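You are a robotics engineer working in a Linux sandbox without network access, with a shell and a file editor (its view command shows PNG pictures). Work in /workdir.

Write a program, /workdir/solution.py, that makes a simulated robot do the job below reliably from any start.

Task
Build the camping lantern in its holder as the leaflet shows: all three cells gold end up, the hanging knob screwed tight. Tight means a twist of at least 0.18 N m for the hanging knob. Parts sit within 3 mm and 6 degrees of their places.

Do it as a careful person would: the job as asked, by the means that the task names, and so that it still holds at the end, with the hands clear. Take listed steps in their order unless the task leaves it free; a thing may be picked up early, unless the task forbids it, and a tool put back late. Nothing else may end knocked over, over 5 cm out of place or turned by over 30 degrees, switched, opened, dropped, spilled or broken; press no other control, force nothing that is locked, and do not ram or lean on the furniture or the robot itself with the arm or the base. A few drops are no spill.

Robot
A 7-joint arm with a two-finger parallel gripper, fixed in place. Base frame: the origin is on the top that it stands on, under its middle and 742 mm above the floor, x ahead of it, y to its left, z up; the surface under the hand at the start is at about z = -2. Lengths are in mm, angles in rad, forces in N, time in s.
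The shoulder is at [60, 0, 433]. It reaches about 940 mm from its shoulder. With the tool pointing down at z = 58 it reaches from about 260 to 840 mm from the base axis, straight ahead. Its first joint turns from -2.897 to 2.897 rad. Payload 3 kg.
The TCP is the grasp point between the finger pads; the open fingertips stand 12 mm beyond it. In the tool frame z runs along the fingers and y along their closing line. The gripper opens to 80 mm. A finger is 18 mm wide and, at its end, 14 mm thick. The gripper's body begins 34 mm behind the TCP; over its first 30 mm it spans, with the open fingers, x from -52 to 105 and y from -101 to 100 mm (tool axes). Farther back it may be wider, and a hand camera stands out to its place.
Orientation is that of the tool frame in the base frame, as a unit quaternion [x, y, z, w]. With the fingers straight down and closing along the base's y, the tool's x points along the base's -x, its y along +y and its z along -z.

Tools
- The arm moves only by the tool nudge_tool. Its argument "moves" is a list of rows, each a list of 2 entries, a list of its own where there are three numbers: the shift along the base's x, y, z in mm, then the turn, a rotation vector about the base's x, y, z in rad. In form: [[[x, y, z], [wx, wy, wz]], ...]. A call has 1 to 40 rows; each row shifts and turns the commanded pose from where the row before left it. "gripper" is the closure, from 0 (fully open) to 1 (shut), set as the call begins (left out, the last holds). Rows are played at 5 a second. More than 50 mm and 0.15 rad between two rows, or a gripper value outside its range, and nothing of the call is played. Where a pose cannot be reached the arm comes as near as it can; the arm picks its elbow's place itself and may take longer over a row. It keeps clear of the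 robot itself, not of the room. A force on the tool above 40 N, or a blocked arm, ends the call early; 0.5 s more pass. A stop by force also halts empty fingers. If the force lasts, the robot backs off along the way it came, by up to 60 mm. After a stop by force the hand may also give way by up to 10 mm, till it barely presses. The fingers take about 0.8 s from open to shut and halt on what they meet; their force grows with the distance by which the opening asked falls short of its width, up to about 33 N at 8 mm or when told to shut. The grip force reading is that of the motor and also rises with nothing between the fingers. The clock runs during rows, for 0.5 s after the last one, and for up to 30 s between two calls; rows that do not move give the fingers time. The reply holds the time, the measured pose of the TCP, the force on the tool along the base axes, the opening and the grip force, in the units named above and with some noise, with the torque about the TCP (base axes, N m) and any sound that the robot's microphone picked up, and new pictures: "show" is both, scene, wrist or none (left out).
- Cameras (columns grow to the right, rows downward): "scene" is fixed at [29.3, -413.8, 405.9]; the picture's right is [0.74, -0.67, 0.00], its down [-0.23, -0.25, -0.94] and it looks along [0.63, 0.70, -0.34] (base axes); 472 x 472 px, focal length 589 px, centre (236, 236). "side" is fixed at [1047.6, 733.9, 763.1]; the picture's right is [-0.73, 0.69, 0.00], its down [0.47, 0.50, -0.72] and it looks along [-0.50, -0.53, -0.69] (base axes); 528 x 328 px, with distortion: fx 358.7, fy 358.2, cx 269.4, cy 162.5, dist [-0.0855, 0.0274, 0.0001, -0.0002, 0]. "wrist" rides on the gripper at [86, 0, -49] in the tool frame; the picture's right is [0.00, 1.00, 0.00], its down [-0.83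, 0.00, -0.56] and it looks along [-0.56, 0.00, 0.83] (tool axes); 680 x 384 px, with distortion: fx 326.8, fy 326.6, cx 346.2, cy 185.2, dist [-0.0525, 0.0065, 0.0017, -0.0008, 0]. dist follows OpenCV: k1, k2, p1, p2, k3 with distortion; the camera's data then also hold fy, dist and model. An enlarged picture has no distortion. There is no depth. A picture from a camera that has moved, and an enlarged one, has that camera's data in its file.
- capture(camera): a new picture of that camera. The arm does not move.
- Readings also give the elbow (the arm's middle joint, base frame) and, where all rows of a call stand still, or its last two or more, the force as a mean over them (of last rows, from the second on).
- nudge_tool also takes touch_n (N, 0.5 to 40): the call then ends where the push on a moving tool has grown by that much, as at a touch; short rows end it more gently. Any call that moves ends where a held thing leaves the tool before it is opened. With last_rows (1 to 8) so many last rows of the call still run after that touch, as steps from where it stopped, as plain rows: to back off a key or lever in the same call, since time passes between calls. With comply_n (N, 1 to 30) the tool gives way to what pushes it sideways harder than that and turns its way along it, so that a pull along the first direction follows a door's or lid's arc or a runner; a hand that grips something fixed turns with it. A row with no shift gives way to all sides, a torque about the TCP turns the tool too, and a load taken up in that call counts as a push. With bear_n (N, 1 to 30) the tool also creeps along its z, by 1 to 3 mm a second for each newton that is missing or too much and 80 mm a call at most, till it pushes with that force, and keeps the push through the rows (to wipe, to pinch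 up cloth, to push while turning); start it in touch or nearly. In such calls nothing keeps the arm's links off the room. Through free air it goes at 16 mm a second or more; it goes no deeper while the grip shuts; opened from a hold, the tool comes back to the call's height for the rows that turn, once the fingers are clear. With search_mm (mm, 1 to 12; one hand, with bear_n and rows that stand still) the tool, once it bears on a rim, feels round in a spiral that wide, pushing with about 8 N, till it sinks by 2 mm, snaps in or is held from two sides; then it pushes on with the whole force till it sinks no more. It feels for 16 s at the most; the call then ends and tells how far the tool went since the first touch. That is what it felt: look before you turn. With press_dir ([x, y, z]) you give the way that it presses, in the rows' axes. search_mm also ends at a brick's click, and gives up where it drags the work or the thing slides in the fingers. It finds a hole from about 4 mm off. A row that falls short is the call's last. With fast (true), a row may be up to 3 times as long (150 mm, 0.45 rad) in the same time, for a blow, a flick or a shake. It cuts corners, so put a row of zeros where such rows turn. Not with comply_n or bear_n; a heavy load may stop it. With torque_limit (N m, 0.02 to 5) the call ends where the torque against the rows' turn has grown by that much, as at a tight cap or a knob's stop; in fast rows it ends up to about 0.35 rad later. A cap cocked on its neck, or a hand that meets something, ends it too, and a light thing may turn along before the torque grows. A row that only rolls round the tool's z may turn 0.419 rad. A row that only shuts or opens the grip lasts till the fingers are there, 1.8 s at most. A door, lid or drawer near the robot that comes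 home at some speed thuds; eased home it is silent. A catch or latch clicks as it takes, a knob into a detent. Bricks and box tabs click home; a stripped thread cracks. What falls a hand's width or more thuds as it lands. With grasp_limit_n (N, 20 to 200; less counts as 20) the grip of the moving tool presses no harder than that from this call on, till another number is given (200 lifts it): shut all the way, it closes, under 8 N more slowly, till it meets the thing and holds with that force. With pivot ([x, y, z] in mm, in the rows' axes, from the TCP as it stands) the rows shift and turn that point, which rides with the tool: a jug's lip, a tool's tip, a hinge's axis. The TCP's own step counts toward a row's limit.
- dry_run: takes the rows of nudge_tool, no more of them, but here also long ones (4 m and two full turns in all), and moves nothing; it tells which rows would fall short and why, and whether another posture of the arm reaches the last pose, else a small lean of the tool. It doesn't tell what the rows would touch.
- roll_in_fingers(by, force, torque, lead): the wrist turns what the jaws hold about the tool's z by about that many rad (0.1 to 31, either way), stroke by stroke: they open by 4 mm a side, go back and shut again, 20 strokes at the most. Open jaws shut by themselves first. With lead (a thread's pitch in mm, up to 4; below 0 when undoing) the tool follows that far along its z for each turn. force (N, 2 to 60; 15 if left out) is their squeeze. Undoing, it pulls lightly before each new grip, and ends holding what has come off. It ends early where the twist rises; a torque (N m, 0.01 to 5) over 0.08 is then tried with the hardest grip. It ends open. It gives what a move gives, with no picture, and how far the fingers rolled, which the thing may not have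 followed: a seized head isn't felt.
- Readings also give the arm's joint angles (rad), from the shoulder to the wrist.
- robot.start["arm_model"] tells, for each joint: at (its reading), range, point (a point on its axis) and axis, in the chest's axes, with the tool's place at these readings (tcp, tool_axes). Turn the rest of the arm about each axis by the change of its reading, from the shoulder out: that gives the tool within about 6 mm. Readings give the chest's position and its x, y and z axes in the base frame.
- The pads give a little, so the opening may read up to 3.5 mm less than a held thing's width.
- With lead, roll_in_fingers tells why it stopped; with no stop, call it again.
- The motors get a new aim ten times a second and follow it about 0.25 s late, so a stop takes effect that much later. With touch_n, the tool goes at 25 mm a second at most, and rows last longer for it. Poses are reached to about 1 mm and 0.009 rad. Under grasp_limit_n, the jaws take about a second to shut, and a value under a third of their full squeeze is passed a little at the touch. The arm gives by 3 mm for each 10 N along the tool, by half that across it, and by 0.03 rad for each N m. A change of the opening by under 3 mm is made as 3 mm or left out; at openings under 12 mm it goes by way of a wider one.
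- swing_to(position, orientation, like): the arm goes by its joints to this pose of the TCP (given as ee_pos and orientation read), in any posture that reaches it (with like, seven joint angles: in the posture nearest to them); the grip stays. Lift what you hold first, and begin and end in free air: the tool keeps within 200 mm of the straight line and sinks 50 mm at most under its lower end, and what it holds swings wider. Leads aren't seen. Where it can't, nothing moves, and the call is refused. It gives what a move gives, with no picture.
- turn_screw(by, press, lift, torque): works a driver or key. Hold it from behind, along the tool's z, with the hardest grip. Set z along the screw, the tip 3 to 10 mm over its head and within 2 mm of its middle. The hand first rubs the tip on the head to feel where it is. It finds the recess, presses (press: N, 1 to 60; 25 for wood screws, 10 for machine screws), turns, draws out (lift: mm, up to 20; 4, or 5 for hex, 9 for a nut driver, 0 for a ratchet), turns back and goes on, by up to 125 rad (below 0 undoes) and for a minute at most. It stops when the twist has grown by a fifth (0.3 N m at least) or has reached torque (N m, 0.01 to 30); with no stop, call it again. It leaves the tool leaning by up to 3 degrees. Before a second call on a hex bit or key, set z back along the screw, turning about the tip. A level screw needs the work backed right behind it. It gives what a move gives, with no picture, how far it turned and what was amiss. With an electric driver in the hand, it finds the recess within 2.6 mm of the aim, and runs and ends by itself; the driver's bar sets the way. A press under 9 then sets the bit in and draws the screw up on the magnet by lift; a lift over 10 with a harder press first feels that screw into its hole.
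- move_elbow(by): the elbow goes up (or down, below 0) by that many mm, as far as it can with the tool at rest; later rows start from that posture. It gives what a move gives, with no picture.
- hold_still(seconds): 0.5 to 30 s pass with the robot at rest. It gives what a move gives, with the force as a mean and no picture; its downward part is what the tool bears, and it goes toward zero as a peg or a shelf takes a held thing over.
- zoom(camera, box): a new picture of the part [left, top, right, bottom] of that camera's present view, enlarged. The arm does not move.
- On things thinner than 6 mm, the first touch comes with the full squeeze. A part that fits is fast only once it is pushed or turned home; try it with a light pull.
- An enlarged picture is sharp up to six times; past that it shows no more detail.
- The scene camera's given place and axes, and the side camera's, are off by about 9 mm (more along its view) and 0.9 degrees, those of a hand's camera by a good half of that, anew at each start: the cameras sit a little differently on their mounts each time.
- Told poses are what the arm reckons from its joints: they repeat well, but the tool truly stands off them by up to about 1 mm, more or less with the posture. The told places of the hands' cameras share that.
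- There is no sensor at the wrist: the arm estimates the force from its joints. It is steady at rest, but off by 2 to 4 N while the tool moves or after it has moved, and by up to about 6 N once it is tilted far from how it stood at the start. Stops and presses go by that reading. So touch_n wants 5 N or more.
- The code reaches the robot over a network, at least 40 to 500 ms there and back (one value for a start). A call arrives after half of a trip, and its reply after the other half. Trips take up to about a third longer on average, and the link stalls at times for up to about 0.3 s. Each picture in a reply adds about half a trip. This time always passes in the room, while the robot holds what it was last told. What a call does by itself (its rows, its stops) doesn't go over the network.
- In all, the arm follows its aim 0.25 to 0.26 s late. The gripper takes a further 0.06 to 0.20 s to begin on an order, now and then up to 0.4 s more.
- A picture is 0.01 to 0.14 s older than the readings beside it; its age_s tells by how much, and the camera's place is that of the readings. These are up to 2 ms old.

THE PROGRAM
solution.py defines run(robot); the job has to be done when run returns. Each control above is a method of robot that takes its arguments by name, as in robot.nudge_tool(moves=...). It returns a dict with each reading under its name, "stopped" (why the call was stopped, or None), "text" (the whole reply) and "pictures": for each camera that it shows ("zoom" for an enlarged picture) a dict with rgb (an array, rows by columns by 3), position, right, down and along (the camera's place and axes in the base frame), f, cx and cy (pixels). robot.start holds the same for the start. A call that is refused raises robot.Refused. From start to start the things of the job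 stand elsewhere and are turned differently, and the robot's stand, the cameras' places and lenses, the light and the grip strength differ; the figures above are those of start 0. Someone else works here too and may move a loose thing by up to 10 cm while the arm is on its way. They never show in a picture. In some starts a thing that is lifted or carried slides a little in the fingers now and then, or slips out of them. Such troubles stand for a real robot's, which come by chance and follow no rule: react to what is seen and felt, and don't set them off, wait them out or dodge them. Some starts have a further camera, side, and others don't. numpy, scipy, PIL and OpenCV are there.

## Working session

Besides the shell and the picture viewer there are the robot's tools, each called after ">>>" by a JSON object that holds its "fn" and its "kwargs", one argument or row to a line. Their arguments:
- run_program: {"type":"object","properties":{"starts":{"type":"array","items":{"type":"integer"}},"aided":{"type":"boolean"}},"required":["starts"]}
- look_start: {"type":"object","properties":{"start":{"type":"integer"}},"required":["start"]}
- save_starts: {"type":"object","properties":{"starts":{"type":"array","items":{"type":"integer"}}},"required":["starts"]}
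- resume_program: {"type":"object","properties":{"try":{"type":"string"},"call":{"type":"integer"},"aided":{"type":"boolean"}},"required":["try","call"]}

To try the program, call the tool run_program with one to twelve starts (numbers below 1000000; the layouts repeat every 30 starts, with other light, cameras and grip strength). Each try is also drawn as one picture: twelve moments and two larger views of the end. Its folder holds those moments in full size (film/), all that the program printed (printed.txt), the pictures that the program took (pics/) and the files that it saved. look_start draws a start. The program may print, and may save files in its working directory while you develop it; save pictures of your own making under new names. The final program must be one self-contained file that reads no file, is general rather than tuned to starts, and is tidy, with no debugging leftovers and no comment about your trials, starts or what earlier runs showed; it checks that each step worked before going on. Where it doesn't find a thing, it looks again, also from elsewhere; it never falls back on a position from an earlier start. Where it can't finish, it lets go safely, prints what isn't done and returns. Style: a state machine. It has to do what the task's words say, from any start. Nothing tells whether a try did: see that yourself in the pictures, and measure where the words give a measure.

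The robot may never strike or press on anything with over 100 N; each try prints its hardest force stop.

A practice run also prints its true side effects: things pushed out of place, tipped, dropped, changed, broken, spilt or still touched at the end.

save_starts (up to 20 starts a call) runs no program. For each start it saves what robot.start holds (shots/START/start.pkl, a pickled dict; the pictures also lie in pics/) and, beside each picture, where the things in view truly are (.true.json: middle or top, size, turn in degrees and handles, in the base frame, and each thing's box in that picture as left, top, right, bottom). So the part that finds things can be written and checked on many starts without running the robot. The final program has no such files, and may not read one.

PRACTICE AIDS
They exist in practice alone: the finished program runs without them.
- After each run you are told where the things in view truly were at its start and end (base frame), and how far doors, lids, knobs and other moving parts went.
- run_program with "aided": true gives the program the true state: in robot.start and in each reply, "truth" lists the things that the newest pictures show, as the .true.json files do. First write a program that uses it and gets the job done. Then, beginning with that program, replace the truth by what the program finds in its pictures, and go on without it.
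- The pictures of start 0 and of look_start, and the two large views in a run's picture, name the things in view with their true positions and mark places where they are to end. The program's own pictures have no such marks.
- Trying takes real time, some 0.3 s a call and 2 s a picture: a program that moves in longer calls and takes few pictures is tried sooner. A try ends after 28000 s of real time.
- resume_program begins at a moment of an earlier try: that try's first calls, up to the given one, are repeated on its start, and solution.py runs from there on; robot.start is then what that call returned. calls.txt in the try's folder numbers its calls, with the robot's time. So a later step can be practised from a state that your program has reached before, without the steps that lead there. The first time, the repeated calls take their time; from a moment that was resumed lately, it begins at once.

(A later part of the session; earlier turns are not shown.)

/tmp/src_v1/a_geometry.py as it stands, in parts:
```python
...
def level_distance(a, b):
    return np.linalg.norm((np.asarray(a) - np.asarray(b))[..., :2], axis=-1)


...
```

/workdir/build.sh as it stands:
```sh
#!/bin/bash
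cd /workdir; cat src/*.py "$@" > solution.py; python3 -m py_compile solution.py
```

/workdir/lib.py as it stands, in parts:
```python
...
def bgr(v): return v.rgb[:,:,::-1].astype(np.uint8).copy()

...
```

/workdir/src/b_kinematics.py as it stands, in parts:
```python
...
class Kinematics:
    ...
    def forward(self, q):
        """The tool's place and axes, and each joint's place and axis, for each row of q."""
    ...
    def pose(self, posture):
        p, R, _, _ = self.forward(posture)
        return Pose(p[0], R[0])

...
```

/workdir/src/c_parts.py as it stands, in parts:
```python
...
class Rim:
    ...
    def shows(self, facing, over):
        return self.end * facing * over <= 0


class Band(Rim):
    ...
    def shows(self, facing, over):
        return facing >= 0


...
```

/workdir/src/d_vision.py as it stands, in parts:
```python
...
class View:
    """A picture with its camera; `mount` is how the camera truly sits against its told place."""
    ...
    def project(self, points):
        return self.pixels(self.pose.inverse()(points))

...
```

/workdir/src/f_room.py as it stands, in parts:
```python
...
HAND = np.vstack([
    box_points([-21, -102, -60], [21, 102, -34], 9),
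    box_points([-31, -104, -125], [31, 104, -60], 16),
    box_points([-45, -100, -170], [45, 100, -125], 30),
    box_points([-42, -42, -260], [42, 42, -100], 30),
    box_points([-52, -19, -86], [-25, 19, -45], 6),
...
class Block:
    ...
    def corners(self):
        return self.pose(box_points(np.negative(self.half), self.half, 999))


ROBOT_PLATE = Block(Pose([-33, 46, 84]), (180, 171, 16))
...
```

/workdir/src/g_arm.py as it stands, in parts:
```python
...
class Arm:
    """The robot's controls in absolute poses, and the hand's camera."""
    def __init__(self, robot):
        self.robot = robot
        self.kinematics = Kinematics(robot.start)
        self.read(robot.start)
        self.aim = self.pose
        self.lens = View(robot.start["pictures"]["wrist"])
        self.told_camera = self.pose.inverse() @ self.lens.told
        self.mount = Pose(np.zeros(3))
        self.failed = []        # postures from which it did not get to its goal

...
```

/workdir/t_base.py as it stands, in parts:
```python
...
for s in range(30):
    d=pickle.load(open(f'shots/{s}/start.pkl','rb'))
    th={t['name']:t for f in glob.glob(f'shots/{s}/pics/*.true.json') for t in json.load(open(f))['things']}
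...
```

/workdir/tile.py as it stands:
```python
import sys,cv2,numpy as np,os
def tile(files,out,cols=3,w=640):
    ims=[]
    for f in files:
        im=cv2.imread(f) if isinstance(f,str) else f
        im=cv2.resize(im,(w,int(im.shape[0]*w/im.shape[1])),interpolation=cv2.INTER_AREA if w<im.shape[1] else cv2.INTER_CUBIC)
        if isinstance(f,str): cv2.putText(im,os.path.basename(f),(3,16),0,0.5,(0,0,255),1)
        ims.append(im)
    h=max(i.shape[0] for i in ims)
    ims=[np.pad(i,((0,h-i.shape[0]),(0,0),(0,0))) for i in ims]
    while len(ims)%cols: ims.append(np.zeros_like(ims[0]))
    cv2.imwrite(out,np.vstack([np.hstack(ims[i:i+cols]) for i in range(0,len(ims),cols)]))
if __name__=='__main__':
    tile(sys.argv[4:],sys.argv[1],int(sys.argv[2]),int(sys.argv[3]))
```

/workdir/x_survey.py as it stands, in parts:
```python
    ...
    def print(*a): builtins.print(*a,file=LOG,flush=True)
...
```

View /workdir/runs/015_start11/film.png

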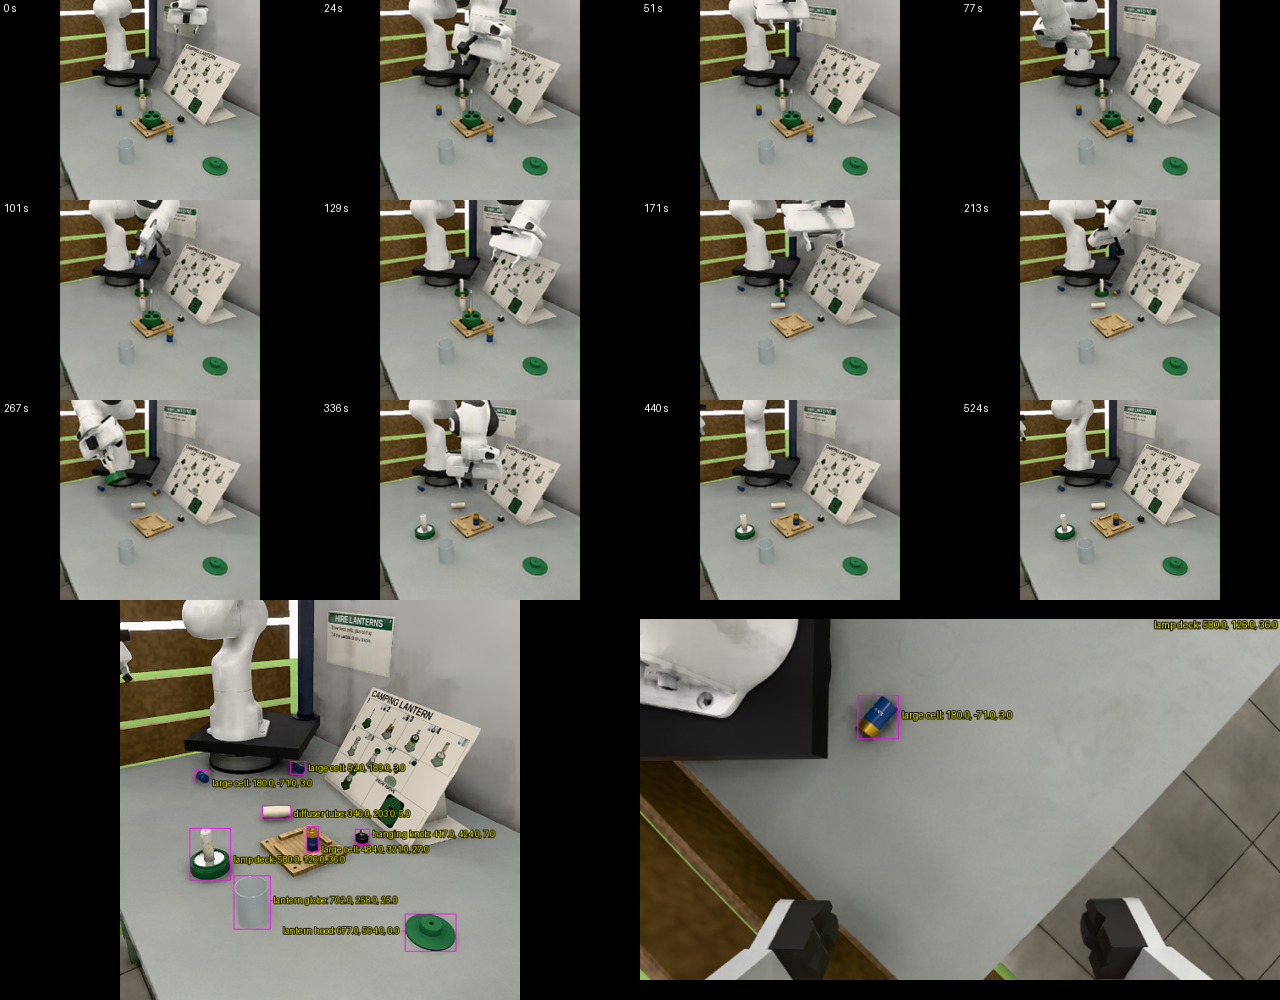

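```bash
cd /workdir && sed -n 100,112p runs/015_start11/calls.txt | cut -c1-300; cat > dev_x.py <<'EOF'


def run(robot):
    r=robot.nudge_tool(moves=[[[0,0,38.5],[0,0,0]]]*4)
    print(r['text'][:600])
EOF
./build.sh dev.py dev_x.py; grep -h -A1 'hold slid' runs/015_start{3,11}/log.txt | grep see | cut -c1-160
```

```text
100 139.9 s nudge_tool
101 140.0 s zoom
102 141.3 s nudge_tool
103 143.3 s nudge_tool
104 144.8 s nudge_tool
105 144.9 s zoom
106 146.6 s nudge_tool
107 148.1 s nudge_tool
108 149.5 s nudge_tool
109 150.3 s nudge_tool
110 151.7 s nudge_tool
111 153.8 s swing_to
112 155.7 s swing_to
  see 80 cell [ 62.66 527.16  67.69] d(fwd,left,up) [0.16 0.09 0.01] tilt [ 0.11 -0.22] m0.84 w0.62 s0.75
  see 131 cell [ 28.15 429.96  -0.45] d(fwd,left,up) [ 0.33 -0.01  0.16] tilt [-0.02  0.  ] m0.91 w0.81 s0.61
  see 81 cell [420.61 292.28 104.08] d(fwd,left,up) [-0.08 -0.03  0.04] tilt [-0.22 -0.26] m0.91 w0.72 s0.75
  see 83 cell [459.5  294.54  58.51] d(fwd,left,up) [-0.12  0.03 -0.01] tilt [-0.23 -0.28] m0.91 w0.79 s0.75
  see 213 cell [508.18 350.88 104.48] d(fwd,left,up) [0.02 0.15 0.02] tilt [-0.04 -0.14] m0.91 w0.76 s0.76
  see 215 cell [484.27 319.33  58.38] d(fwd,left,up) [0.01 0.   0.  ] tilt [-0.1  -0.13] m0.90 w0.78 s0.76
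```

>>> {"fn": "resume_program", "kwargs": {
  "try": "015_start11",
  "call": 106
}}

```text
start 11: the program ran to its end; ended at 148 s after 1 calls; force stops 0; side effects: none; picture: runs/016_start11/film.png
truly, at the start (base frame, mm): large cell middle [571.0, 393.0, 15.0], turned 143.0 degrees; large cell middle [421.0, 129.0, 15.0], turned 55.0 degrees; large cell middle [285.0, 210.0, 15.0], turned 156.0 degrees; lamp deck middle [181.0, 178.0, 36.0], turned -45.0 degrees; diffuser tube middle [354.0, 228.0, 24.0], turned 139.0 degrees; lantern globe middle [702.0, 258.0, 25.0], turned 2.0 degrees; lantern hood middle [677.0, 564.0, 0.0], turned -156.0 degrees; hanging knob middle [417.0, 424.0, 7.0], turned -151.0 degrees; lantern leaflet middle [212.0, 483.0, 123.0], turned 36.0 degrees
truly, at the end (base frame, mm): large cell middle [668.0, 398.0, 20.0], turned 38.0 degrees; large cell middle [459.0, 294.0, 35.0], turned -92.0 degrees; large cell middle [285.0, 210.0, 15.0], turned 156.0 degrees; lamp deck middle [181.0, 178.0, 36.0], turned -45.0 degrees; diffuser tube middle [354.0, 228.0, 24.0], turned 139.0 degrees; lantern globe middle [702.0, 258.0, 25.0], turned 2.0 degrees; lantern hood middle [677.0, 564.0, 0.0], turned -156.0 degrees; hanging knob middle [417.0, 424.0, 7.0], turned -151.0 degrees; lantern base middle [479.0, 300.0, 84.0], turned 46.0 degrees; lantern leaflet middle [212.0, 483.0, 123.0], turned 36.0 degrees
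time: 147.9
ee_pos: [574.7, 391.2, 257.1]
orientation: [0.932, -0.122, -0.339, -0.044]
ft_force: [-0.7, 1.7, 0.7]
torque: [-0.22, -0.21, 0.11]
finger_gap: 0.0
grasp_force: 19.2
joint angles: [0.463, 0.827, 0.065, 1.283, 0.421, 1.566, -2.48]
elbow: [316.0, 132.9, 586.0]
joints allow a turn about the tool's z of: [4.712, -1.222]
chest position: [0.0, -0.1, 433.0]
chest axes: [[1.0, 0.0, 0.0], [0.0, 1.0, 0.0], [0.0, 0.0, 1.0]]
heard: thud
stopped in row 4: the held thing left the tool; the commanded pose is now the measured one
```

```bash
cd /workdir && cat > dev_x.py <<'EOF'


def run(robot):
    def p(r): print(r['time'],r['ee_pos'],r['finger_gap'],r['grasp_force'],r['stopped'],'thud' in r['text'])
    p(robot.nudge_tool(moves=[[[0,0,0],[0,0,0]]]*3,gripper=1-22.5/80))
    p(robot.nudge_tool(moves=[[[0,0,20],[0,0,0]]]*5))
    p(robot.nudge_tool(moves=[[[0,0,38.5],[0,0,0]]]*4))
    p(robot.hold_still(seconds=2))
EOF
./build.sh dev.py dev_x.py
```

```text
(no output)
```

>>> {"fn": "resume_program", "kwargs": {
  "try": "015_start11",
  "call": 103
}}

```text
start 11: the program ran to its end; ended at 151 s after 4 calls; force stops 0; side effects: none; picture: runs/017_start11/film.png
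truly, at the start (base frame, mm): large cell middle [571.0, 393.0, 15.0], turned 143.0 degrees; large cell middle [421.0, 129.0, 15.0], turned 55.0 degrees; large cell middle [285.0, 210.0, 15.0], turned 156.0 degrees; lamp deck middle [181.0, 178.0, 36.0], turned -45.0 degrees; diffuser tube middle [354.0, 228.0, 24.0], turned 139.0 degrees; lantern globe middle [702.0, 258.0, 25.0], turned 2.0 degrees; lantern hood middle [677.0, 564.0, 0.0], turned -156.0 degrees; hanging knob middle [417.0, 424.0, 7.0], turned -151.0 degrees; lantern leaflet middle [212.0, 483.0, 123.0], turned 36.0 degrees
truly, at the end (base frame, mm): large cell middle [613.0, 376.0, 3.0], turned 68.0 degrees; large cell middle [459.0, 294.0, 35.0], turned -92.0 degrees; large cell middle [285.0, 210.0, 15.0], turned 156.0 degrees; lamp deck middle [181.0, 178.0, 36.0], turned -45.0 degrees; diffuser tube middle [354.0, 228.0, 24.0], turned 139.0 degrees; lantern globe middle [702.0, 258.0, 25.0], turned 2.0 degrees; lantern hood middle [677.0, 564.0, 0.0], turned -156.0 degrees; hanging knob middle [417.0, 424.0, 7.0], turned -151.0 degrees; lantern base middle [479.0, 300.0, 84.0], turned 46.0 degrees; lantern leaflet middle [212.0, 483.0, 123.0], turned 36.0 degrees
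144.9 [574.9, 391.0, 36.0] 25.4 19.3 None False
146.6 [574.9, 391.0, 135.6] 25.4 18.9 None False
147.8 [575.0, 391.8, 246.9] 22.7 0.1 stopped in row 3: the held thing left the tool; the commanded pose is now the measured one True
150.4 [575.0, 391.7, 246.8] 22.7 0.0 None False
```

```bash
cd /workdir; grep -n -A28 'GRIP hanging' runs/015_start16/log.txt | cut -c1-330; echo; grep -v '^   #' runs/015_start3/log.txt | sed -n '/TROUBLE/,$p' | head -30 | cut -c1-200; sed -n 260,330p runs/015_start11/log.txt | cut -c1-200
```

```text
378:GRIP hanging knob [214.38 234.43  -8.19] [-2.88  0.  ] 1.97 [ 0.59  0.37  0.07  2.78 -1.64  0.02 -1.11]
379-   #261 nudge 2 {'gripper': 0.34375} t429 [246.1 264.4 299.5] F [-2.  -0.5  1. ] g 52.1 
380-   #262 swing 0  t431 [238.7 261.4 295.5] F [-1.8  0.5  1.2] g 52.1 
381-   #263 swing 0  t433 [230.9 258.5 292. ] F [0.  3.1 1. ] g 52.1 
382-   #264 swing 0  t436 [214.8 234.4 107.7] F [-2.   1.4  2.8] g 52.1 
383-   #265 nudge 10 {'touch_n': 10} t438 [215.4 234.7  59.3] F [0.2 1.7 2.7] g 52.1 
384-  see 266 hanging knob [212.81 234.35  -7.74] d(fwd,left,up) [ 1.53 -0.33  0.46] tilt [0. 0.] m0.97 w0.94 s1.00
385-   #267 nudge 3 {'touch_n': 8} t440 [213.7 234.1  45.9] F [-1.4 -0.1  1.7] g 52.1 
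386-   #268 nudge 10 {'touch_n': 8} t443 [213.3 234.4   7.5] F [-1.6  0.4  1.6] g 52.1 
387-   #269 nudge 2 {'gripper': 1.0} t444 [213.4 234.3   7.7] F [-1.5  0.4  1.8] g 30.4 
388-  hold steady 0.82
389-  hold slid 0.85
390-  see 270 hanging knob [212.88 234.17  -7.17] d(fwd,left,up) [-0.16  0.3   1.05] tilt [ 0.18 -0.07] m0.82 w0.91 s0.58
391-   #271 nudge 5  t446 [213.6 234.6 107.7] F [-1.8  0.2 -1.3] g 30.4 
392-STATE carry
393-FIT hanging knob 4.06 0 [ 0.28  0.16 -0.    2.56 -0.01  0.41 -1.02]
394-   #272 nudge 1  t448 [213.6 234.3 111.8] F [-1.2  0.5  1. ] g 30.4 
395-   #273 nudge 3  t449 [213.  233.6 153.5] F [-1.2  0.3 -0.2] g 30.4 out of reach, approached as far as the arm can: row 3 (row 3: the arm would meet the robot's body; short by 18.0 mm and 0.0 rad)
396-TROUBLE a move ended early (None)
397-STATE recover
398-   #274 nudge 4  t450 [213.1 233.8 153.3] F [-1.2  0.3 -0.1] g 30.4 out of reach, approached as far as the arm can: row 1 (row 1: the arm would meet the robot's body; short by 15.0 mm and 0.0 rad)
399-TROUBLE a move ended early (None)
400-STATE recover
401-   #275 nudge 4  t451 [213.1 233.8 153.3] F [-1.2  0.2 -0.1] g 30.4 out of reach, approached as far as the arm can: row 1 (row 1: the arm would meet the robot's body; short by 15.0 mm and 0.0 rad)
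402-TROUBLE a move ended early (None)
403-STATE recover
404-   #276 nudge 4  t452 [213.1 233.8 153.3] F [-1.2  0.3 -0.2] g 30.4 out of reach, approached as far as the arm can: row 1 (row 1: the arm would meet the robot's body; short by 15.0 mm and 0.0 rad)
405-TROUBLE a move ended early (None)
406-STATE recover

TROUBLE a move ended early (stopped in row 5: the held thing left the tool; the commanded pose is now the measured one)
STATE recover
STATE survey
  see 139 cell [-93.46 348.65   9.44] d(fwd,left,up) [-0.45 -0.45 -2.85] tilt [-37.57 -43.26] m0.89 w0.69 s1.00
FOUND cell [-93.46 348.65  12.3 ] 1.57
STATE choose
CHOOSE cell [(inf, 0)] 2.13 0
STATE inspect
TROUBLE the hand cannot get at the cell
STATE recover
STATE survey
STATE choose
CHOOSE cell [(inf, 0)] 2.24 0
STATE inspect
TROUBLE the hand cannot get at the cell
STATE recover
STATE survey
STATE choose
CHOOSE cell [(inf, 0)] 2.24 0
STATE inspect
TROUBLE the hand cannot get at the cell
STATE recover
STATE survey
STATE choose
CHOOSE cell [(inf, 0)] 2.24 0
STATE inspect
TROUBLE the hand cannot get at the cell
STATE recover
STATE survey
STATE choose
  see 201 cell [148.32 272.04   1.86] d(fwd,left,up) [-0.   -0.5  -1.28] tilt [57.3   0.19] m0.99 w0.97 s0.77
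   #202 nudge 4 {'touch_n': 8} t298 [199.3 268.6  38.4] F [-0.1  3.   3.2] g 47.8 
   #203 nudge 9 {'touch_n': 8} t300 [190.9 252.3   8.1] F [0.5 2.7 1.4] g 47.8 
   #204 nudge 2 {'gripper': 1.0} t302 [190.9 252.6   8. ] F [0.5 2.9 1.4] g 25.1 
  hold steady 0.95
  see 205 cell [148.39 272.49   2.67] d(fwd,left,up) [-0.02  0.63 -0.36] tilt [57.3   0.27] m0.95 w0.86 s0.76
   #206 nudge 6  t304 [218.1 306.5 108.9] F [ 0.4  2.6 -1. ] g 25.1 
STATE carry
FIT cell 2.26 0 [ 0.62  0.9   0.13  1.42 -0.22  1.52 -3.23]
   #207 nudge 5  t306 [218.4 305.8 290. ] F [-0.3  3.2 -1.3] g 25.1 
   #208 swing 0  t308 [291.7 318.4 290.1] F [-2.4  1.4  0. ] g 25.1 
   #209 swing 0  t310 [364.5 330.7 289.6] F [-2.   0.8 -0.7] g 25.1 
   #210 swing 0  t312 [437.6 343.1 289.5] F [-0.3  2.9 -0.6] g 25.1 
   #211 swing 0  t314 [510.6 355.6 290.4] F [-0.6  0.8  0.3] g 25.1 
   #212 swing 0  t316 [511.2 355.8 151.5] F [ 1.   0.1 -1. ] g 25.1 
  hold steady 0.91
  hold slid 0.91
  see 213 cell [508.18 350.88 104.48] d(fwd,left,up) [0.02 0.15 0.02] tilt [-0.04 -0.14] m0.91 w0.76 s0.76
STATE insert
   #214 nudge 13 {'touch_n': 8} t319 [487.  323.9 104.9] F [0.9 0.8 1.1] g 25.1 
  hold steady 0.90
  hold slid 0.93
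  see 215 cell [484.27 319.33  58.38] d(fwd,left,up) [0.01 0.   0.  ] tilt [-0.1  -0.13] m0.90 w0.78 s0.76
   #216 nudge 4 {'touch_n': 7} t321 [487.3 324.4  96.1] F [-0.9  1.1  0.8] g 25.1 
   #217 nudge 18 {'touch_n': 6} t325 [487.1 324.7  53.3] F [0.2 0.6 2. ] g 25.1 
  DOWN cell [-0.44 -0.55 -3.64]
STATE release
   #218 nudge 2 {'gripper': 0.58125} t326 [487.1 324.8  53.4] F [0.5 0.6 1.3] g 33.2 
   #219 nudge 4  t328 [486.8 324.7 107.3] F [0.4 0.3 0. ] g 33.2 
STATE verify
  see 220 cell [484.67 320.54  13.98] d(fwd,left,up) [ 0.19 -0.02  3.84] tilt [0. 0.] m0.30 w0.00 s1.00
   #221 nudge 5  t330 [487.4 324.6 291.5] F [ 0.8 -0.1 -0.3] g 33.2 
   #222 swing 0  t332 [534.6 320.9 290. ] F [-1.   0.8  1.2] g 33.2 
   #223 swing 0  t333 [534.9 321.5 208.2] F [-1.2 -0.6  2.4] g 33.2 
  see 224 cell [483.48 320.84   0.56] d(fwd,left,up) [ 1.32 -0.16 -9.58] tilt [0. 0.] m0.94 w0.84 s1.00
VERIFY cell -9.58
STATE choose
CHOOSE cell [(inf, 0)] 2.04 0
STATE inspect
   #225 nudge 2 {'gripper': 0.0} t336 [534.6 321.  207.7] F [-0.3 -0.1  2.5] g 79.9 
   #226 nudge 3  t337 [534.1 321.2 289.9] F [-1.5 -0.2  0.3] g 79.9 
   #227 swing 0  t339 [451.5 143.  291.9] F [0.9 1.8 0.9] g 79.9 
   #228 swing 0  t342 [368.3 -35.2 292.5] F [0.9 2.3 1.9] g 79.9 
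   #229 swing 0  t344 [ 285.1 -213.3  294.4] F [-0.5  2.1  1. ] g 79.9 
   #230 swing_to REFUSED it found no way there; nothing moved
   #231 nudge 4  t346 [ 179.7 -113.1  293.5] F [0.4 0.7 0.8] g 79.9 
TROUBLE the hand cannot get at the cell
STATE recover
   #233 nudge 4  t348 [ 285.3 -213.4  294.4] F [-1.9  1.9  1.8] g 79.9 
STATE survey
   #234 nudge 2 {'gripper': 0.0} t349 [ 285.3 -213.4  294.4] F [-1.4  2.   2. ] g 79.9 
   #235 swing 0  t352 [ 303.  -201.2  342.8] F [-0.2  2.9  0.4] g 79.9 
   #236 swing 0  t354 [ 321.2 -189.1  391.2] F [-0.6  0.7  0.1] g 79.9 
   #237 swing 0  t355 [ 321.2 -189.1  391.2] F [-0.5  0.6  0. ] g 79.9 
STATE choose
CHOOSE cell [(inf, 0)] 2.16 0
STATE inspect
   #239 nudge 2 {'gripper': 0.0} t357 [ 321.2 -189.1  391.2] F [-0.5  0.6  0.1] g 79.9 
   #240 swing 0  t360 [ 303.7 -200.1  341.9] F [0.9 2.4 2. ] g 79.9 
   #241 swing 0  t362 [ 286.4 -212.3  294.2] F [-1.2  2.2  2.2] g 79.9 
   #242 swing_to REFUSED it found no way there; nothing moved
   #243 nudge 4  t364 [ 180.3 -111.8  293.5] F [-0.6 -0.5  1.2] g 79.9 
TROUBLE the hand cannot get at the cell
STATE recover
   #245 nudge 4  t366 [ 286.8 -212.2  294. ] F [-2.3  2.4  1.7] g 79.9 
STATE survey
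   #246 nudge 2 {'gripper': 0.0} t367 [ 286.7 -212.   294. ] F [-2.3  2.5  1.6] g 79.9 
   #247 swing 0  t370 [ 304.4 -200.3  342.5] F [-1.7  2.5 -0.3] g 79.9 
   #248 swing 0  t372 [ 322.3 -187.9  391.6] F [-0.3  1.4 -0.8] g 79.9 
   #249 swing 0  t373 [ 322.3 -187.9  391.6] F [-0.1  1.5 -0.7] g 79.9 
STATE choose
```

```bash
cd /workdir && for s in 9 10 0 15 21 16; do echo "== $s"; grep -E 'REFUSED|TROUBLE|VERIFY|DOWN|SEARCH|SETDOWN|GONE|out of reach' runs/015_start$s/log.txt | head -40| cut -c1-150 | tr '\n' ';' | sed 's/  */ /g'; echo; done; cat lib.py; python3 -c "
import pickle; s=pickle.load(open('shots/0/start.pkl','rb')); print(s['arm_model'])"
```

```text
== 9
 DOWN cell [-0.09 -0.54 3.2 ];VERIFY cell 0.06; DOWN cell [-0.33 0.71 3.53];VERIFY cell -0.08;SETDOWN cell [ 15.12 435.49 39.03] 0.18; DOWN cell [ 0.26 -0.17 32.73]; SEARCH cell [-0.07 -1.9 3.11];VERIFY cell -0.1; DOWN lamp deck [-0.13 0.18 85.88]; SEARCH lamp deck [-0.13 -0.22 6.18]; DOWN lamp deck [-0.42 -0.75 0.28];VERIFY lamp deck 0.37; DOWN diffuser tube [0.63 0.12 0.36];VERIFY diffuser tube 0.45; DOWN globe [-0.18 0.11 0.36];VERIFY globe 0.09; DOWN hood [0.31 0.6 0.16];VERIFY hood -0.19; DOWN hanging knob [-0.32 -0.69 6.69];VERIFY hanging knob 5.74;VERIFY hanging knob -0.62;
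== 10
 DOWN cell [-0.11 0.17 2.66];VERIFY cell -0.49; DOWN cell [ 0.12 -0.25 2.59];VERIFY cell -0.48;SETDOWN lamp deck [323.55 134.12 86.91] 2.09; #142 swing_to REFUSED it found no way there; nothing moved; #150 swing_to REFUSED it found no way there; nothing moved; DOWN cell [ 0.03 -0.01 2.12];VERIFY cell -0.62; #189 swing_to REFUSED it found no way there; nothing moved; DOWN lamp deck [0.14 0.38 0.17];VERIFY lamp deck 0.34; DOWN diffuser tube [0.65 0.84 0.47];VERIFY diffuser tube 0.57; DOWN globe [ 0.53 0.07 -0.03];VERIFY globe 0.24;TROUBLE the hood is no longer where it was; DOWN hood [ 0.48 -0.18 -0.29];VERIFY hood 0.32; DOWN hanging knob [ 0.17 -0.3 9.06]; SEARCH hanging knob [-0.88 -1.46 6.56];VERIFY hanging knob 5.99;VERIFY hanging knob 0.22;
== 0
 DOWN cell [-0.03 0.34 31.3 ]; SEARCH cell [-1.76 0.09 2.82];VERIFY cell -0.82; DOWN cell [-0.46 0.51 2.98];VERIFY cell -0.43; DOWN cell [-0.17 -0.14 2.81];VERIFY cell -0.65; DOWN lamp deck [0.14 0.42 0.12];VERIFY lamp deck 0.34; DOWN diffuser tube [ 0.11 -0.23 0.98];VERIFY diffuser tube 0.36; DOWN globe [0.52 0.54 0.9 ];VERIFY globe 0.35; DOWN hood [-0.18 0.52 11.61]; SEARCH hood [ 0.8 1.19 -0.09];VERIFY hood -0.39; DOWN hanging knob [ 0.32 -0.12 10.55]; SEARCH hanging knob [-1.82 -0.15 6.73];VERIFY hanging knob 5.78;VERIFY hanging knob -0.4;
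== 15
 DOWN cell [0.07 0.32 2.23];VERIFY cell -0.89; DOWN cell [ 0.11 -0.23 2.17];VERIFY cell -0.45; DOWN cell [ 0.68 -0.11 31.36]; SEARCH cell [ 0.65 -1.76 1.98];VERIFY cell -0.87; DOWN lamp deck [-0.34 -0.01 -0.46];VERIFY lamp deck -0.42; DOWN diffuser tube [ 0.23 0.16 -0.18];VERIFY diffuser tube -0.05; DOWN globe [-0.34 0.01 0.18];VERIFY globe -0.38; DOWN hood [-0. 0.13 -0.51];VERIFY hood -0.33; DOWN hanging knob [0. 0.36 9.1 ]; SEARCH hanging knob [ 2.19 -1.36 5.9 ];VERIFY hanging knob 5.52;VERIFY hanging knob -0.46;
== 21
 DOWN cell [0.76 0.38 2.72];VERIFY cell 0.08; DOWN cell [ 0.72 -0.05 32.45]; SEARCH cell [-0.55 -0.42 3.06];VERIFY cell 0.07; DOWN cell [-0.45 -0.07 31.83]; SEARCH cell [-1.54 -1.35 2.86];VERIFY cell -0.19; DOWN lamp deck [ 0.02 -0.59 0.48];VERIFY lamp deck 0.24; DOWN diffuser tube [0.2 0.02 0.36];VERIFY diffuser tube 0.61; DOWN globe [ 0.61 -0.08 0.02];VERIFY globe 0.03; DOWN hood [-0.01 -0.48 11.52]; SEARCH hood [ 2.48 -0.71 -0.58];VERIFY hood -0.03; DOWN hanging knob [-0.08 0.11 6.32];VERIFY hanging knob 5.92;VERIFY hanging knob -0.48;
== 16
 DOWN cell [-0.15 0.25 5.38];VERIFY cell 0.04; DOWN cell [-0.52 -0.29 32.38]; SEARCH cell [ 0.5 -1.07 5.32];VERIFY cell 0.02; DOWN cell [-0.24 1.1 32.36]; SEARCH cell [-0.45 0.04 5.3 ];VERIFY cell 0.28; DOWN lamp deck [-0.06 0.18 0.69];VERIFY lamp deck 0.98; DOWN diffuser tube [0.35 0.2 1.57];VERIFY diffuser tube 0.77; DOWN globe [ 1.29 -0.59 0.68];VERIFY globe 0.36; DOWN hood [-0.23 -0.07 0.62];VERIFY hood 0.61; #273 nudge 3 t449 [213. 233.6 153.5] F [-1.2 0.3 -0.2] g 30.4 out of reach, approached as far as the arm can: row 3 (row 3: the arm would meet t;TROUBLE a move ended early (None); #274 nudge 4 t450 [213.1 233.8 153.3] F [-1.2 0.3 -0.1] g 30.4 out of reach, approached as far as the arm can: row 1 (row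 1: the arm would meet t;TROUBLE a move ended early (None); #275 nudge 4 t451 [213.1 233.8 153.3] F [-1.2 0.2 -0.1] g 30.4 out of reach, approached as far as the arm can: row 1 (row 1: the arm would meet t;TROUBLE a move ended early (None); #276 nudge 4 t452 [213.1 233.8 153.3] F [-1.2 0.3 -0.2] g 30.4 out of reach, approached as far as the arm can: row 1 (row 1: the arm would meet t;TROUBLE a move ended early (None); #277 nudge 4 t453 [213.1 233.8 153.3] F [-1.3 0.2 -0.2] g 30.4 out of reach, approached as far as the arm can: row 1 (row 1: the arm would meet t;TROUBLE a move ended early (None); #278 nudge 4 t454 [213.1 233.8 153.3] F [-1.2 0.4 -0.2] g 30.4 out of reach, approached as far as the arm can: row 1 (row 1: the arm would meet t;TROUBLE a move ended early (None); #279 nudge 4 t455 [213.1 233.8 153.3] F [-1.2 0.2 -0.3] g 30.4 out of reach, approached as far as the arm can: row 1 (row 1: the arm would meet t;TROUBLE a move ended early (None); #280 nudge 4 t456 [213.1 233.8 153.3] F [-1.2 0.4 -0.1] g 30.4 out of reach, approached as far as the arm can: row 1 (row 1: the arm would meet t;TROUBLE a move ended early (None); #281 nudge 4 t457 [213.1 233.8 153.3] F [-1.3 0.3 -0.3] g 30.4 out of reach, approached as far as the arm can: row 1 (row 1: the arm would meet t;TROUBLE a move ended early (None); #282 nudge 4 t458 [213.1 233.8 153.3] F [-1.1 0.3 -0.1] g 30.4 out of reach, approached as far as the arm can: row 1 (row 1: the arm would meet t;TROUBLE a move ended early (None); #283 nudge 4 t458 [213.1 233.8 153.3] F [-1.1 0.3 -0.1] g 30.4 out of reach, approached as far as the arm can: row 1 (row 1: the arm would meet t;TROUBLE a move ended early (None); #284 nudge 4 t459 [213.1 233.8 153.3] F [-1. 0.3 0. ] g 30.4 out of reach, approached as far as the arm can: row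 1 (row 1: the arm would meet t;TROUBLE a move ended early (None);
import os; os.environ['OMP_NUM_THREADS']='1'; os.environ['OPENBLAS_NUM_THREADS']='1'
import pickle,json,glob,re,sys,time
for f in sorted(glob.glob('/workdir/src/*.py')): exec(compile(open(f).read(),f,'exec'))
from tile import tile
np.set_printoptions(suppress=True,precision=2,linewidth=200,legacy='1.25')
def unpack(p,mount=None):
    v=View(p,mount); v.clear=p['clear'].copy(); return v
NAMES={'large cell':CELL,'lamp deck':DECK,'diffuser tube':DIFFUSER,'lantern globe':GLOBE,'lantern hood':HOOD,'hanging knob':KNOB}
def draw(im,v,shape,pose,c=(0,0,255)):
    P=shape.outline((pose.inverse()@v.pose).p)[0]; uv=v.project(pose(P))
    for u in uv[v.shows(uv)]: cv2.circle(im,tuple(np.round(u*16).astype(int).tolist()),10,c,-1,cv2.LINE_AA,4)
    return im
def bgr(v): return v.rgb[:,:,::-1].astype(np.uint8).copy()

def things(s):
    th={}
    for f in glob.glob(f'/workdir/shots/{s%30}/pics/*.true.json'):
        for t in json.load(open(f))['things']: th[(t['name'],tuple(t['centre']))]=t
    return list(th.values())

class FA: pass
def fake_bench(s,base=None,parts=True):
    S=pickle.load(open(f'/workdir/shots/{s%30}/start.pkl','rb')); a=FA(); a.kinematics=Kinematics(S); a.joints=np.array(S['joint angles']); a.failed=[]; a.raised=lambda p,h:Arm.raised(a,p,h); B=Bench(a); T=things(s)
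    b=[t for t in T if t['name']=='lantern base']
    if base is not None: B.base=base
    elif b: b=b[0]; B.base=Pose([*b['centre'][:2],b['foot_top_z'][1]-175],turn(UP*np.radians(b['yaw'])))
    else:
        return None
    z=B.table
    for t in T:
        if parts and t['name'] in NAMES: B.loose.append(Part(NAMES[t['name']],Pose([*t['centre'][:2],z])))
        if 'leaflet' in t['name']: B.leaflet=Pose([*t['centre'][:2],z],turn(UP*np.radians(t['yaw'])))
    return B
def run_views(run,wide=True):
    D=pickle.load(open(f'/workdir/runs/{run}/data.pkl','rb')); mount=Pose(*D['mount']); out=[]
    for f in sorted(glob.glob(f'/workdir/runs/{run}/pics/*_zoom.json')):
        j=json.load(open(f)); im=cv2.imread(f[:-4]+'png')[:,:,::-1]
        if wide and j['f']/im.shape[1]>0.6: continue
        j['rgb']=im; v=View(j,mount); v.name=os.path.basename(f)[:3]; out.append(v)
    return D,out
{'at': [0.71925, -0.02705, 0.02164, 2.35358, 0.00052, 0.81542, 0.74089], 'range': [[-2.86234, 2.86234], [-1.72788, 1.72788], [-2.86234, 2.86234], [0.10472, 3.03687], [-2.86234, 2.86234], [-0.57596, 3.12414], [-3.64774, 2.07694]], 'point': [[60.0, 0.0, 0.0], [60.0, 0.0, 0.0], [53.6, -5.6, 315.9], [114.4, 50.0, 318.1], [362.4, 276.8, 114.8], [362.4, 276.8, 114.8], [427.4, 336.1, 7.8]], 'axis': [[0.0, 0.0, 1.0], [-0.6588, 0.7523, 0.0], [-0.0203, -0.0178, 0.9996], [-0.675, 0.7379, -0.0006], [0.5372, 0.4909, -0.6859], [-0.6747, 0.7381, -0.0002], [-0.0002, -0.0004, -1.0]], 'slides': [False, False, False, False, False, False, False], 'tcp': [427.4, 336.0, -92.2], 'tool_axes': [[-1.0, 0.0004, 0.0002], [0.0004, 1.0, -0.0004], [-0.0002, -0.0004, -1.0]]}
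```

```bash
cd /workdir && grep -B12 -A5 REFUSED runs/015_start10/log.txt | cut -c1-170; cat > dev_x.py <<'EOF'


def run(robot):
    def p(r): print(r['ee_pos'],r['joint angles'],r['elbow'],r['stopped'],[l for l in r['text'].split('\n') if 'reach' in l])
    p(robot.start)
    for d in ([0,0,15],[15,0,0],[0,15,0],[-15,0,0],[0,-15,0],[0,0,-15],[10,10,15],[40,40,140]):
        print(d,robot.dry_run(moves=[[d,[0,0,0]]])['text'][:400])
    for w in (.3,-.3):
        print(w,robot.dry_run(moves=[[[0,0,0],[0,0,w]],[[0,0,30],[0,0,0]]])['text'][:400])
    p(robot.nudge_tool(moves=[[[0,0,2],[0,0,0]]]*10))
    p(robot.nudge_tool(moves=[[[4,6,0],[0,0,0]]]*4))
    p(robot.nudge_tool(moves=[[[0,0,10],[0,0,0]]]*4))
    p(robot.nudge_tool(moves=[[[0,0,10],[0,0,0]]]*4))
    p(robot.nudge_tool(moves=[[[0,0,10],[0,0,0]]]*4))
EOF
./build.sh dev.py dev_x.py
```

```text
   #134 nudge 6 {'touch_n': 8} t195 [269.4 190.2  87.2] F [ 1.3 -0.4 -0.2] g 42.0 
   #135 nudge 2 {'gripper': 1.0} t196 [269.5 190.2  87.3] F [ 1.3 -0.5 -0.2] g 20.0 
  hold steady 0.97
  see 136 lamp deck [269.25 189.45  -1.2 ] d(fwd,left,up) [-0.45  0.84  0.35] tilt [-0.17  0.07] m0.97 w0.95 s0.96
   #137 nudge 5  t198 [269.4 189.9 187. ] F [-1.  -0.6 -1.3] g 20.0 
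STATE set_down
  hold steady 0.98
  see 138 lamp deck [269.22 189.29  98.25] d(fwd,left,up) [ 0.01 -0.01  0.04] tilt [-0.17  0.07] m0.98 w0.97 s0.96
SETDOWN lamp deck [323.55 134.12  86.91] 2.09
   #139 nudge 3  t200 [269.5 190.4 247.3] F [-0.7  0.1 -2.1] g 20.0 
   #140 swing 0  t202 [288.8 208.1 298.1] F [ 0.   0.8 -0.1] g 20.0 
   #141 swing 0  t204 [315.1 176.5 297.8] F [-0.4  0.8 -0.3] g 20.0 
   #142 swing_to REFUSED it found no way there; nothing moved
   #143 swing 0  t207 [323.5 134.  186.5] F [-0.6  1.9  1.2] g 20.0 
  hold steady 0.98
  see 144 lamp deck [324.04 133.6   97.91] d(fwd,left,up) [ 0.01 -0.02  0.01] tilt [-0.2   0.14] m0.98 w0.97 s0.96
   #145 nudge 18 {'touch_n': 8} t212 [323.1 134.5  98.7] F [-0.4 -0.5 -1. ] g 20.0 
   #146 nudge 10 {'touch_n': 6} t214 [323.2 133.9  87.3] F [0.9 1.1 1.1] g 20.0 stopped in row 8: touch
   #147 nudge 2 {'gripper': 0.46875} t215 [323.2 133.9  87.2] F [0.9 1.1 0.9] g 42.0 
   #148 nudge 3  t217 [323.9 134.  118.1] F [ 0.4  1.4 -0.5] g 42.0 
   #149 nudge 3  t218 [323.6 134.7 177.7] F [ 1.   0.3 -0.3] g 42.0 
   #150 swing_to REFUSED it found no way there; nothing moved
   #151 nudge 4  t220 [335.7 140.8 298.2] F [-1.7  2.1 -1.3] g 42.0 
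STATE choose
CHOOSE cell [(2.9, 0)] 2.61 0
STATE inspect
   #152 nudge 2 {'gripper': 0.0} t223 [335.7 140.8 298.1] F [-1.4  2.2 -1. ] g 80.0 
--
STATE choose
CHOOSE lamp deck [(2.2, 0)] 0.1 0
STATE inspect
   #181 nudge 2 {'gripper': 0.0} t270 [483.  255.7 122.5] F [1.7 2.  0.8] g 80.0 
   #182 nudge 5  t273 [482.5 255.6 299. ] F [-0.3  0.8 -0.6] g 80.0 
   #183 swing 0  t275 [419.2 210.1 316.5] F [-0.6 -0.7 -0.3] g 80.0 
   #184 swing 0  t277 [354.2 164.1 334.1] F [-1.6  0.3  0.8] g 80.0 
   #185 swing 0  t278 [354.2 164.2 334.1] F [-1.4  0.5  0.9] g 80.0 
STATE grip
GRIP lamp deck [323.07 133.42  -2.03] [-1.57  0.  ] 2.18 [-0.57 -0.2   1.27  3.    0.75  0.27  1.53]
   #187 nudge 2 {'gripper': 0.46875} t280 [354.2 164.1 334.2] F [-1.5  0.4  1.1] g 43.0 
   #188 swing 0  t282 [345.6 152.1 316.2] F [0.4 1.6 1. ] g 43.0 
   #189 swing_to REFUSED it found no way there; nothing moved
   #190 swing 0  t285 [323.  133.5 187.2] F [0.  0.1 1.5] g 43.0 
   #191 nudge 14 {'touch_n': 10} t288 [322.8 133.3 121.8] F [-0.8 -0.6 -0.1] g 43.0 
  see 192 lamp deck [323.58 133.64  -1.72] d(fwd,left,up) [-0.22  0.51  0.3 ] tilt [0. 0.] m0.94 w0.88 s1.00
   #193 nudge 3 {'touch_n': 8} t290 [323.8 133.8 107.5] F [ 0.  -0.9 -0.2] g 43.0 
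   #194 nudge 6 {'touch_n': 8} t292 [323.5 133.8  87.4] F [ 0.2  1.8 -0.1] g 43.0 
```

>>> {"fn": "resume_program", "kwargs": {
  "try": "015_start16",
  "call": 273
}}

```text
start 16: the program ran to its end; ended at 460 s after 15 calls; force stops 0; side effects: hl knob is still touched; picture: runs/018_start16/film.png
truly, at the start (base frame, mm): large cell middle [560.0, 241.0, 19.0], turned -57.0 degrees; large cell middle [674.0, 258.0, 19.0], turned 50.0 degrees; large cell middle [651.0, 82.0, 19.0], turned 161.0 degrees; lamp deck middle [893.0, 22.0, 39.0], turned 150.0 degrees; diffuser tube middle [288.0, 149.0, 28.0], turned 155.0 degrees; lantern globe middle [533.0, -5.0, 29.0], turned -105.0 degrees; lantern hood middle [334.0, 23.0, 4.0], turned -167.0 degrees; hanging knob middle [214.0, 234.0, 11.0], turned -74.0 degrees; lantern base middle [495.0, 124.0, 88.0], turned 180.0 degrees
truly, at the end (base frame, mm): large cell middle [514.0, 113.0, 39.0], turned -122.0 degrees; large cell middle [496.0, 144.0, 39.0], turned 176.0 degrees; large cell middle [477.0, 113.0, 39.0], turned 60.0 degrees; lamp deck middle [495.0, 124.0, 93.0], turned 15.0 degrees; diffuser tube middle [496.0, 124.0, 104.0], turned -85.0 degrees; lantern globe middle [495.0, 124.0, 105.0], turned -90.0 degrees; lantern hood middle [495.0, 124.0, 150.0], turned 133.0 degrees; hanging knob middle [229.0, 257.0, 278.0], turned -74.0 degrees; lantern base middle [496.0, 124.0, 88.0], turned 180.0 degrees
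[213.2, 233.6, 153.7] [0.342, 0.096, 0.415, 3.011, -0.78, 0.054, -1.864] [148.0, 66.8, 740.1] None ["out of reach, approached as far as the arm can: row 3 (row 3: the arm would meet the robot's body; short by 18.0 mm and 0.0 rad)"]
[0, 0, 15] would fall short: row 1 (row 1: the arm would meet the robot's body; short by 15.0 mm and 0.0 rad; another posture of the arm reaches the last pose)
[15, 0, 0] every row is in reach
[0, 15, 0] every row is in reach
[-15, 0, 0] every row is in reach
[0, -15, 0] would fall short: row 1 (row 1: the arm would meet the robot's body; short by 12.0 mm and 0.0 rad; another posture of the arm reaches the last pose)
[0, 0, -15] every row is in reach
[10, 10, 15] every row is in reach
[40, 40, 140] would fall short: row 1 (row 1: the arm would meet the robot's body; short by 151.0 mm and 0.0 rad; another posture of the arm reaches the last pose)
0.3 would fall short: row 2 (row 2: joint 4 at its end (1 is at the shoulder); short by 30.0 mm and 0.0 rad; another posture of the arm reaches the last pose)
-0.3 would fall short: row 2 (row 2: joint 4 at its end (1 is at the shoulder); short by 28.0 mm and 0.0 rad; another posture of the arm reaches the last pose)
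[213.3, 233.9, 154.4] [0.326, 0.091, 0.44, 3.016, -0.75, 0.056, -1.887] [146.0, 65.8, 741.1] None []
[229.4, 257.2, 154.6] [0.3, 0.134, 0.497, 2.943, -0.675, 0.101, -1.932] [156.9, 71.1, 737.1] None []
[229.5, 257.7, 195.0] [0.148, -0.155, 0.991, 2.986, 0.497, 0.272, -2.752] [46.2, 68.0, 752.1] None []
[229.2, 257.3, 235.0] [0.312, -0.384, 0.86, 2.981, 0.628, 0.504, -2.836] [-24.1, 37.9, 746.2] None []
[229.5, 257.7, 274.8] [0.36, -0.572, 0.789, 2.964, 0.63, 0.709, -2.848] [-75.1, 12.1, 730.0] None []
```

```bash
cd /workdir && cat > dev_x.py <<'EOF'


def run(robot):
    arm=Arm(robot); K=arm.kinematics
    def go(q):
        q=np.array(q,float); P=K.pose(q)
        if P(HAND)[:,2].min()<220 or P.p[2]<220: return 'low'
        try: r=robot.swing_to(position=P.p.tolist(),like=q.tolist(),orientation=Rotation.from_matrix(P.R).as_quat().tolist())
        except robot.Refused: return 'X'
        return '%.2f'%np.abs(np.array(r['joint angles'])-q).max()
    for q5 in (0,-.7,-1.4,-2.1,-2.7,-1.4,0,.7,1.4,2.1,2.7):
        go([.8,-.8,0,2.6,q5,.3,0])
        print(q5,[go([.8,-.8,0,q4,q5,.3,0]) for q4 in (2.84,2.9,2.94,2.97,3.0)])
    for q5 in (1.4,0): go([.8,-.8,0,2.6,q5,.3,0])
    for q3 in (0,.6,1.2):
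      go([0,0,0,2,0,1,0])
      out=[]
      for q2 in np.arange(-.2,-.9,-.07):
        q=[-.64,q2,q3,2,0,1,0]; J=K.forward(np.array(q))[2][0]; r=go(q)
        out.append((int(level_distance(J[2],[-166,169,0])),int(level_distance(J[3],[-166,169,0])),r))
        if r=='X' or float(r)>.1: break
      print(q3,out)
EOF
./build.sh dev.py dev_x.py
```

```text
(no output)
```

>>> {"fn": "run_program", "kwargs": {
  "starts": [0],
  "aided": true
}}

```text
start 0: the program ran to its end; ended at 116 s after 101 calls; force stops 0; side effects: none; picture: runs/019_start0/film.png
truly, at the start (base frame, mm): large cell middle [377.0, 231.0, 23.0], turned -133.0 degrees; large cell middle [693.0, 408.0, 23.0], turned -146.0 degrees; large cell middle [786.0, 293.0, 23.0], turned 38.0 degrees; lamp deck middle [819.0, 400.0, 43.0], turned -56.0 degrees; diffuser tube middle [586.0, 15.0, 31.0], turned -30.0 degrees; lantern globe middle [710.0, 133.0, 33.0], turned 168.0 degrees; lantern hood middle [462.0, -50.0, 8.0], turned 159.0 degrees; hanging knob middle [325.0, 154.0, 15.0], turned -39.0 degrees; lantern base middle [602.0, 216.0, 91.0], turned -140.0 degrees
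truly, at the end (base frame, mm): large cell middle [377.0, 231.0, 23.0], turned -133.0 degrees; large cell middle [693.0, 408.0, 23.0], turned -146.0 degrees; large cell middle [786.0, 293.0, 23.0], turned 38.0 degrees; lamp deck middle [819.0, 400.0, 43.0], turned -56.0 degrees; diffuser tube middle [586.0, 15.0, 31.0], turned -30.0 degrees; lantern globe middle [710.0, 133.0, 33.0], turned 168.0 degrees; lantern hood middle [462.0, -50.0, 8.0], turned 159.0 degrees; hanging knob middle [325.0, 154.0, 15.0], turned -39.0 degrees
0 ['0.01', '0.01', '0.01', '0.01', '0.01']
-0.7 ['0.03', '0.03', '0.03', '0.03', '0.03']
-1.4 ['0.03', '0.02', '0.01', '0.01', '0.03']
-2.1 ['0.01', '0.01', '0.01', '0.02', '0.02']
-2.7 ['0.02', '0.02', '0.02', '0.02', '0.02']
-1.4 ['0.03', '0.01', '0.02', '0.01', '0.02']
0 ['0.02', '0.02', '0.02', '0.02', '0.02']
0.7 ['0.03', '0.01', '0.01', '0.01', '0.01']
1.4 ['0.03', '0.03', '0.02', '0.02', '0.02']
2.1 ['0.03', '0.03', '0.04', '0.02', '0.05']
2.7 ['0.04', '0.01', '0.01', '0.04', '0.04']
0 [(219, 300, '0.03'), (197, 277, '0.03'), (176, 254, '0.04'), (156, 231, '0.04'), (136, 209, '0.04'), (116, 187, '0.01'), (98, 165, '0.02'), (80, 144, '0.01'), (64, 124, '0.01'), (48, 104, '0.01')]
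0.6 [(219, 289, '0.05'), (197, 267, '0.06'), (176, 245, '0.01'), (156, 223, '0.03'), (136, 201, '0.01'), (116, 180, '0.03'), (98, 160, '0.04'), (80, 141, '0.03'), (64, 122, '0.05'), (48, 105, '0.03')]
1.2 [(219, 259, '0.01'), (197, 239, '0.03'), (176, 218, '0.02'), (156, 198, '0.04'), (136, 179, '0.03'), (116, 161, '0.04'), (98, 144, '0.01'), (80, 128, '0.02'), (64, 114, '0.01'), (48, 102, '0.01')]
```

```bash
cd /workdir && cat > t_mast.py <<'EOF'
from lib import *
fs=[]
for s in range(30):
    S=pickle.load(open(f'shots/{s}/start.pkl','rb'))
    for c in ('scene','side'):
        if c in S['pictures']:
            v=View(S['pictures'][c]); uv=v.project(np.array([[-166,169,z] for z in range(100,900,50)]))
            if v.shows(uv).sum()>5 and len(fs)<9:
                im=bgr(v)
                for u in uv: cv2.circle(im,tuple(int(x) for x in u),2,(0,0,255),-1)
                for u in v.project(ROBOT_PLATE.corners()): cv2.circle(im,tuple(int(x) for x in u),2,(0,255,0),-1)
                cv2.putText(im,f'{s} {c}',(5,20),0,.6,(0,255,255),2)
                f=f'/tmp/m_{s}{c}.png'; cv2.imwrite(f,im); fs.append(f)
tile('/tmp/o.jpg',3,430,fs)
EOF
python3 t_mast.py; cat tile.py | head -20
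```

```text
import sys,cv2,numpy as np,os
def tile(files,out,cols=3,w=640):
    ims=[]
    for f in files:
        im=cv2.imread(f) if isinstance(f,str) else f
        im=cv2.resize(im,(w,int(im.shape[0]*w/im.shape[1])),interpolation=cv2.INTER_AREA if w<im.shape[1] else cv2.INTER_CUBIC)
        if isinstance(f,str): cv2.putText(im,os.path.basename(f),(3,16),0,0.5,(0,0,255),1)
        ims.append(im)
    h=max(i.shape[0] for i in ims)
    ims=[np.pad(i,((0,h-i.shape[0]),(0,0),(0,0))) for i in ims]
    while len(ims)%cols: ims.append(np.zeros_like(ims[0]))
    cv2.imwrite(out,np.vstack([np.hstack(ims[i:i+cols]) for i in range(0,len(ims),cols)]))
if __name__=='__main__':
    tile(sys.argv[4:],sys.argv[1],int(sys.argv[2]),int(sys.argv[3]))Traceback (most recent call last):
  File "/workdir/t_mast.py", line 14, in <module>
    tile('/tmp/o.jpg',3,430,fs)
    ~~~~^^^^^^^^^^^^^^^^^^^^^^^
  File "/workdir/tile.py", line 6, in tile
    im=cv2.resize(im,(w,int(im.shape[0]*w/im.shape[1])),interpolation=cv2.INTER_AREA if w<im.shape[1] else cv2.INTER_CUBIC)
                            ^^^^^^^^
AttributeError: 'NoneType' object has no attribute 'shape'
```

View /tmp/o.jpg

```text
The path /tmp/o.jpg does not exist. Please provide a valid path.
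```

```bash
cd /workdir && sed -i "s#tile('/tmp/o.jpg',3,430,fs)#tile(fs,'/tmp/o.jpg',3,430)#" t_mast.py && python3 t_mast.py
```

```text
(no output)
```

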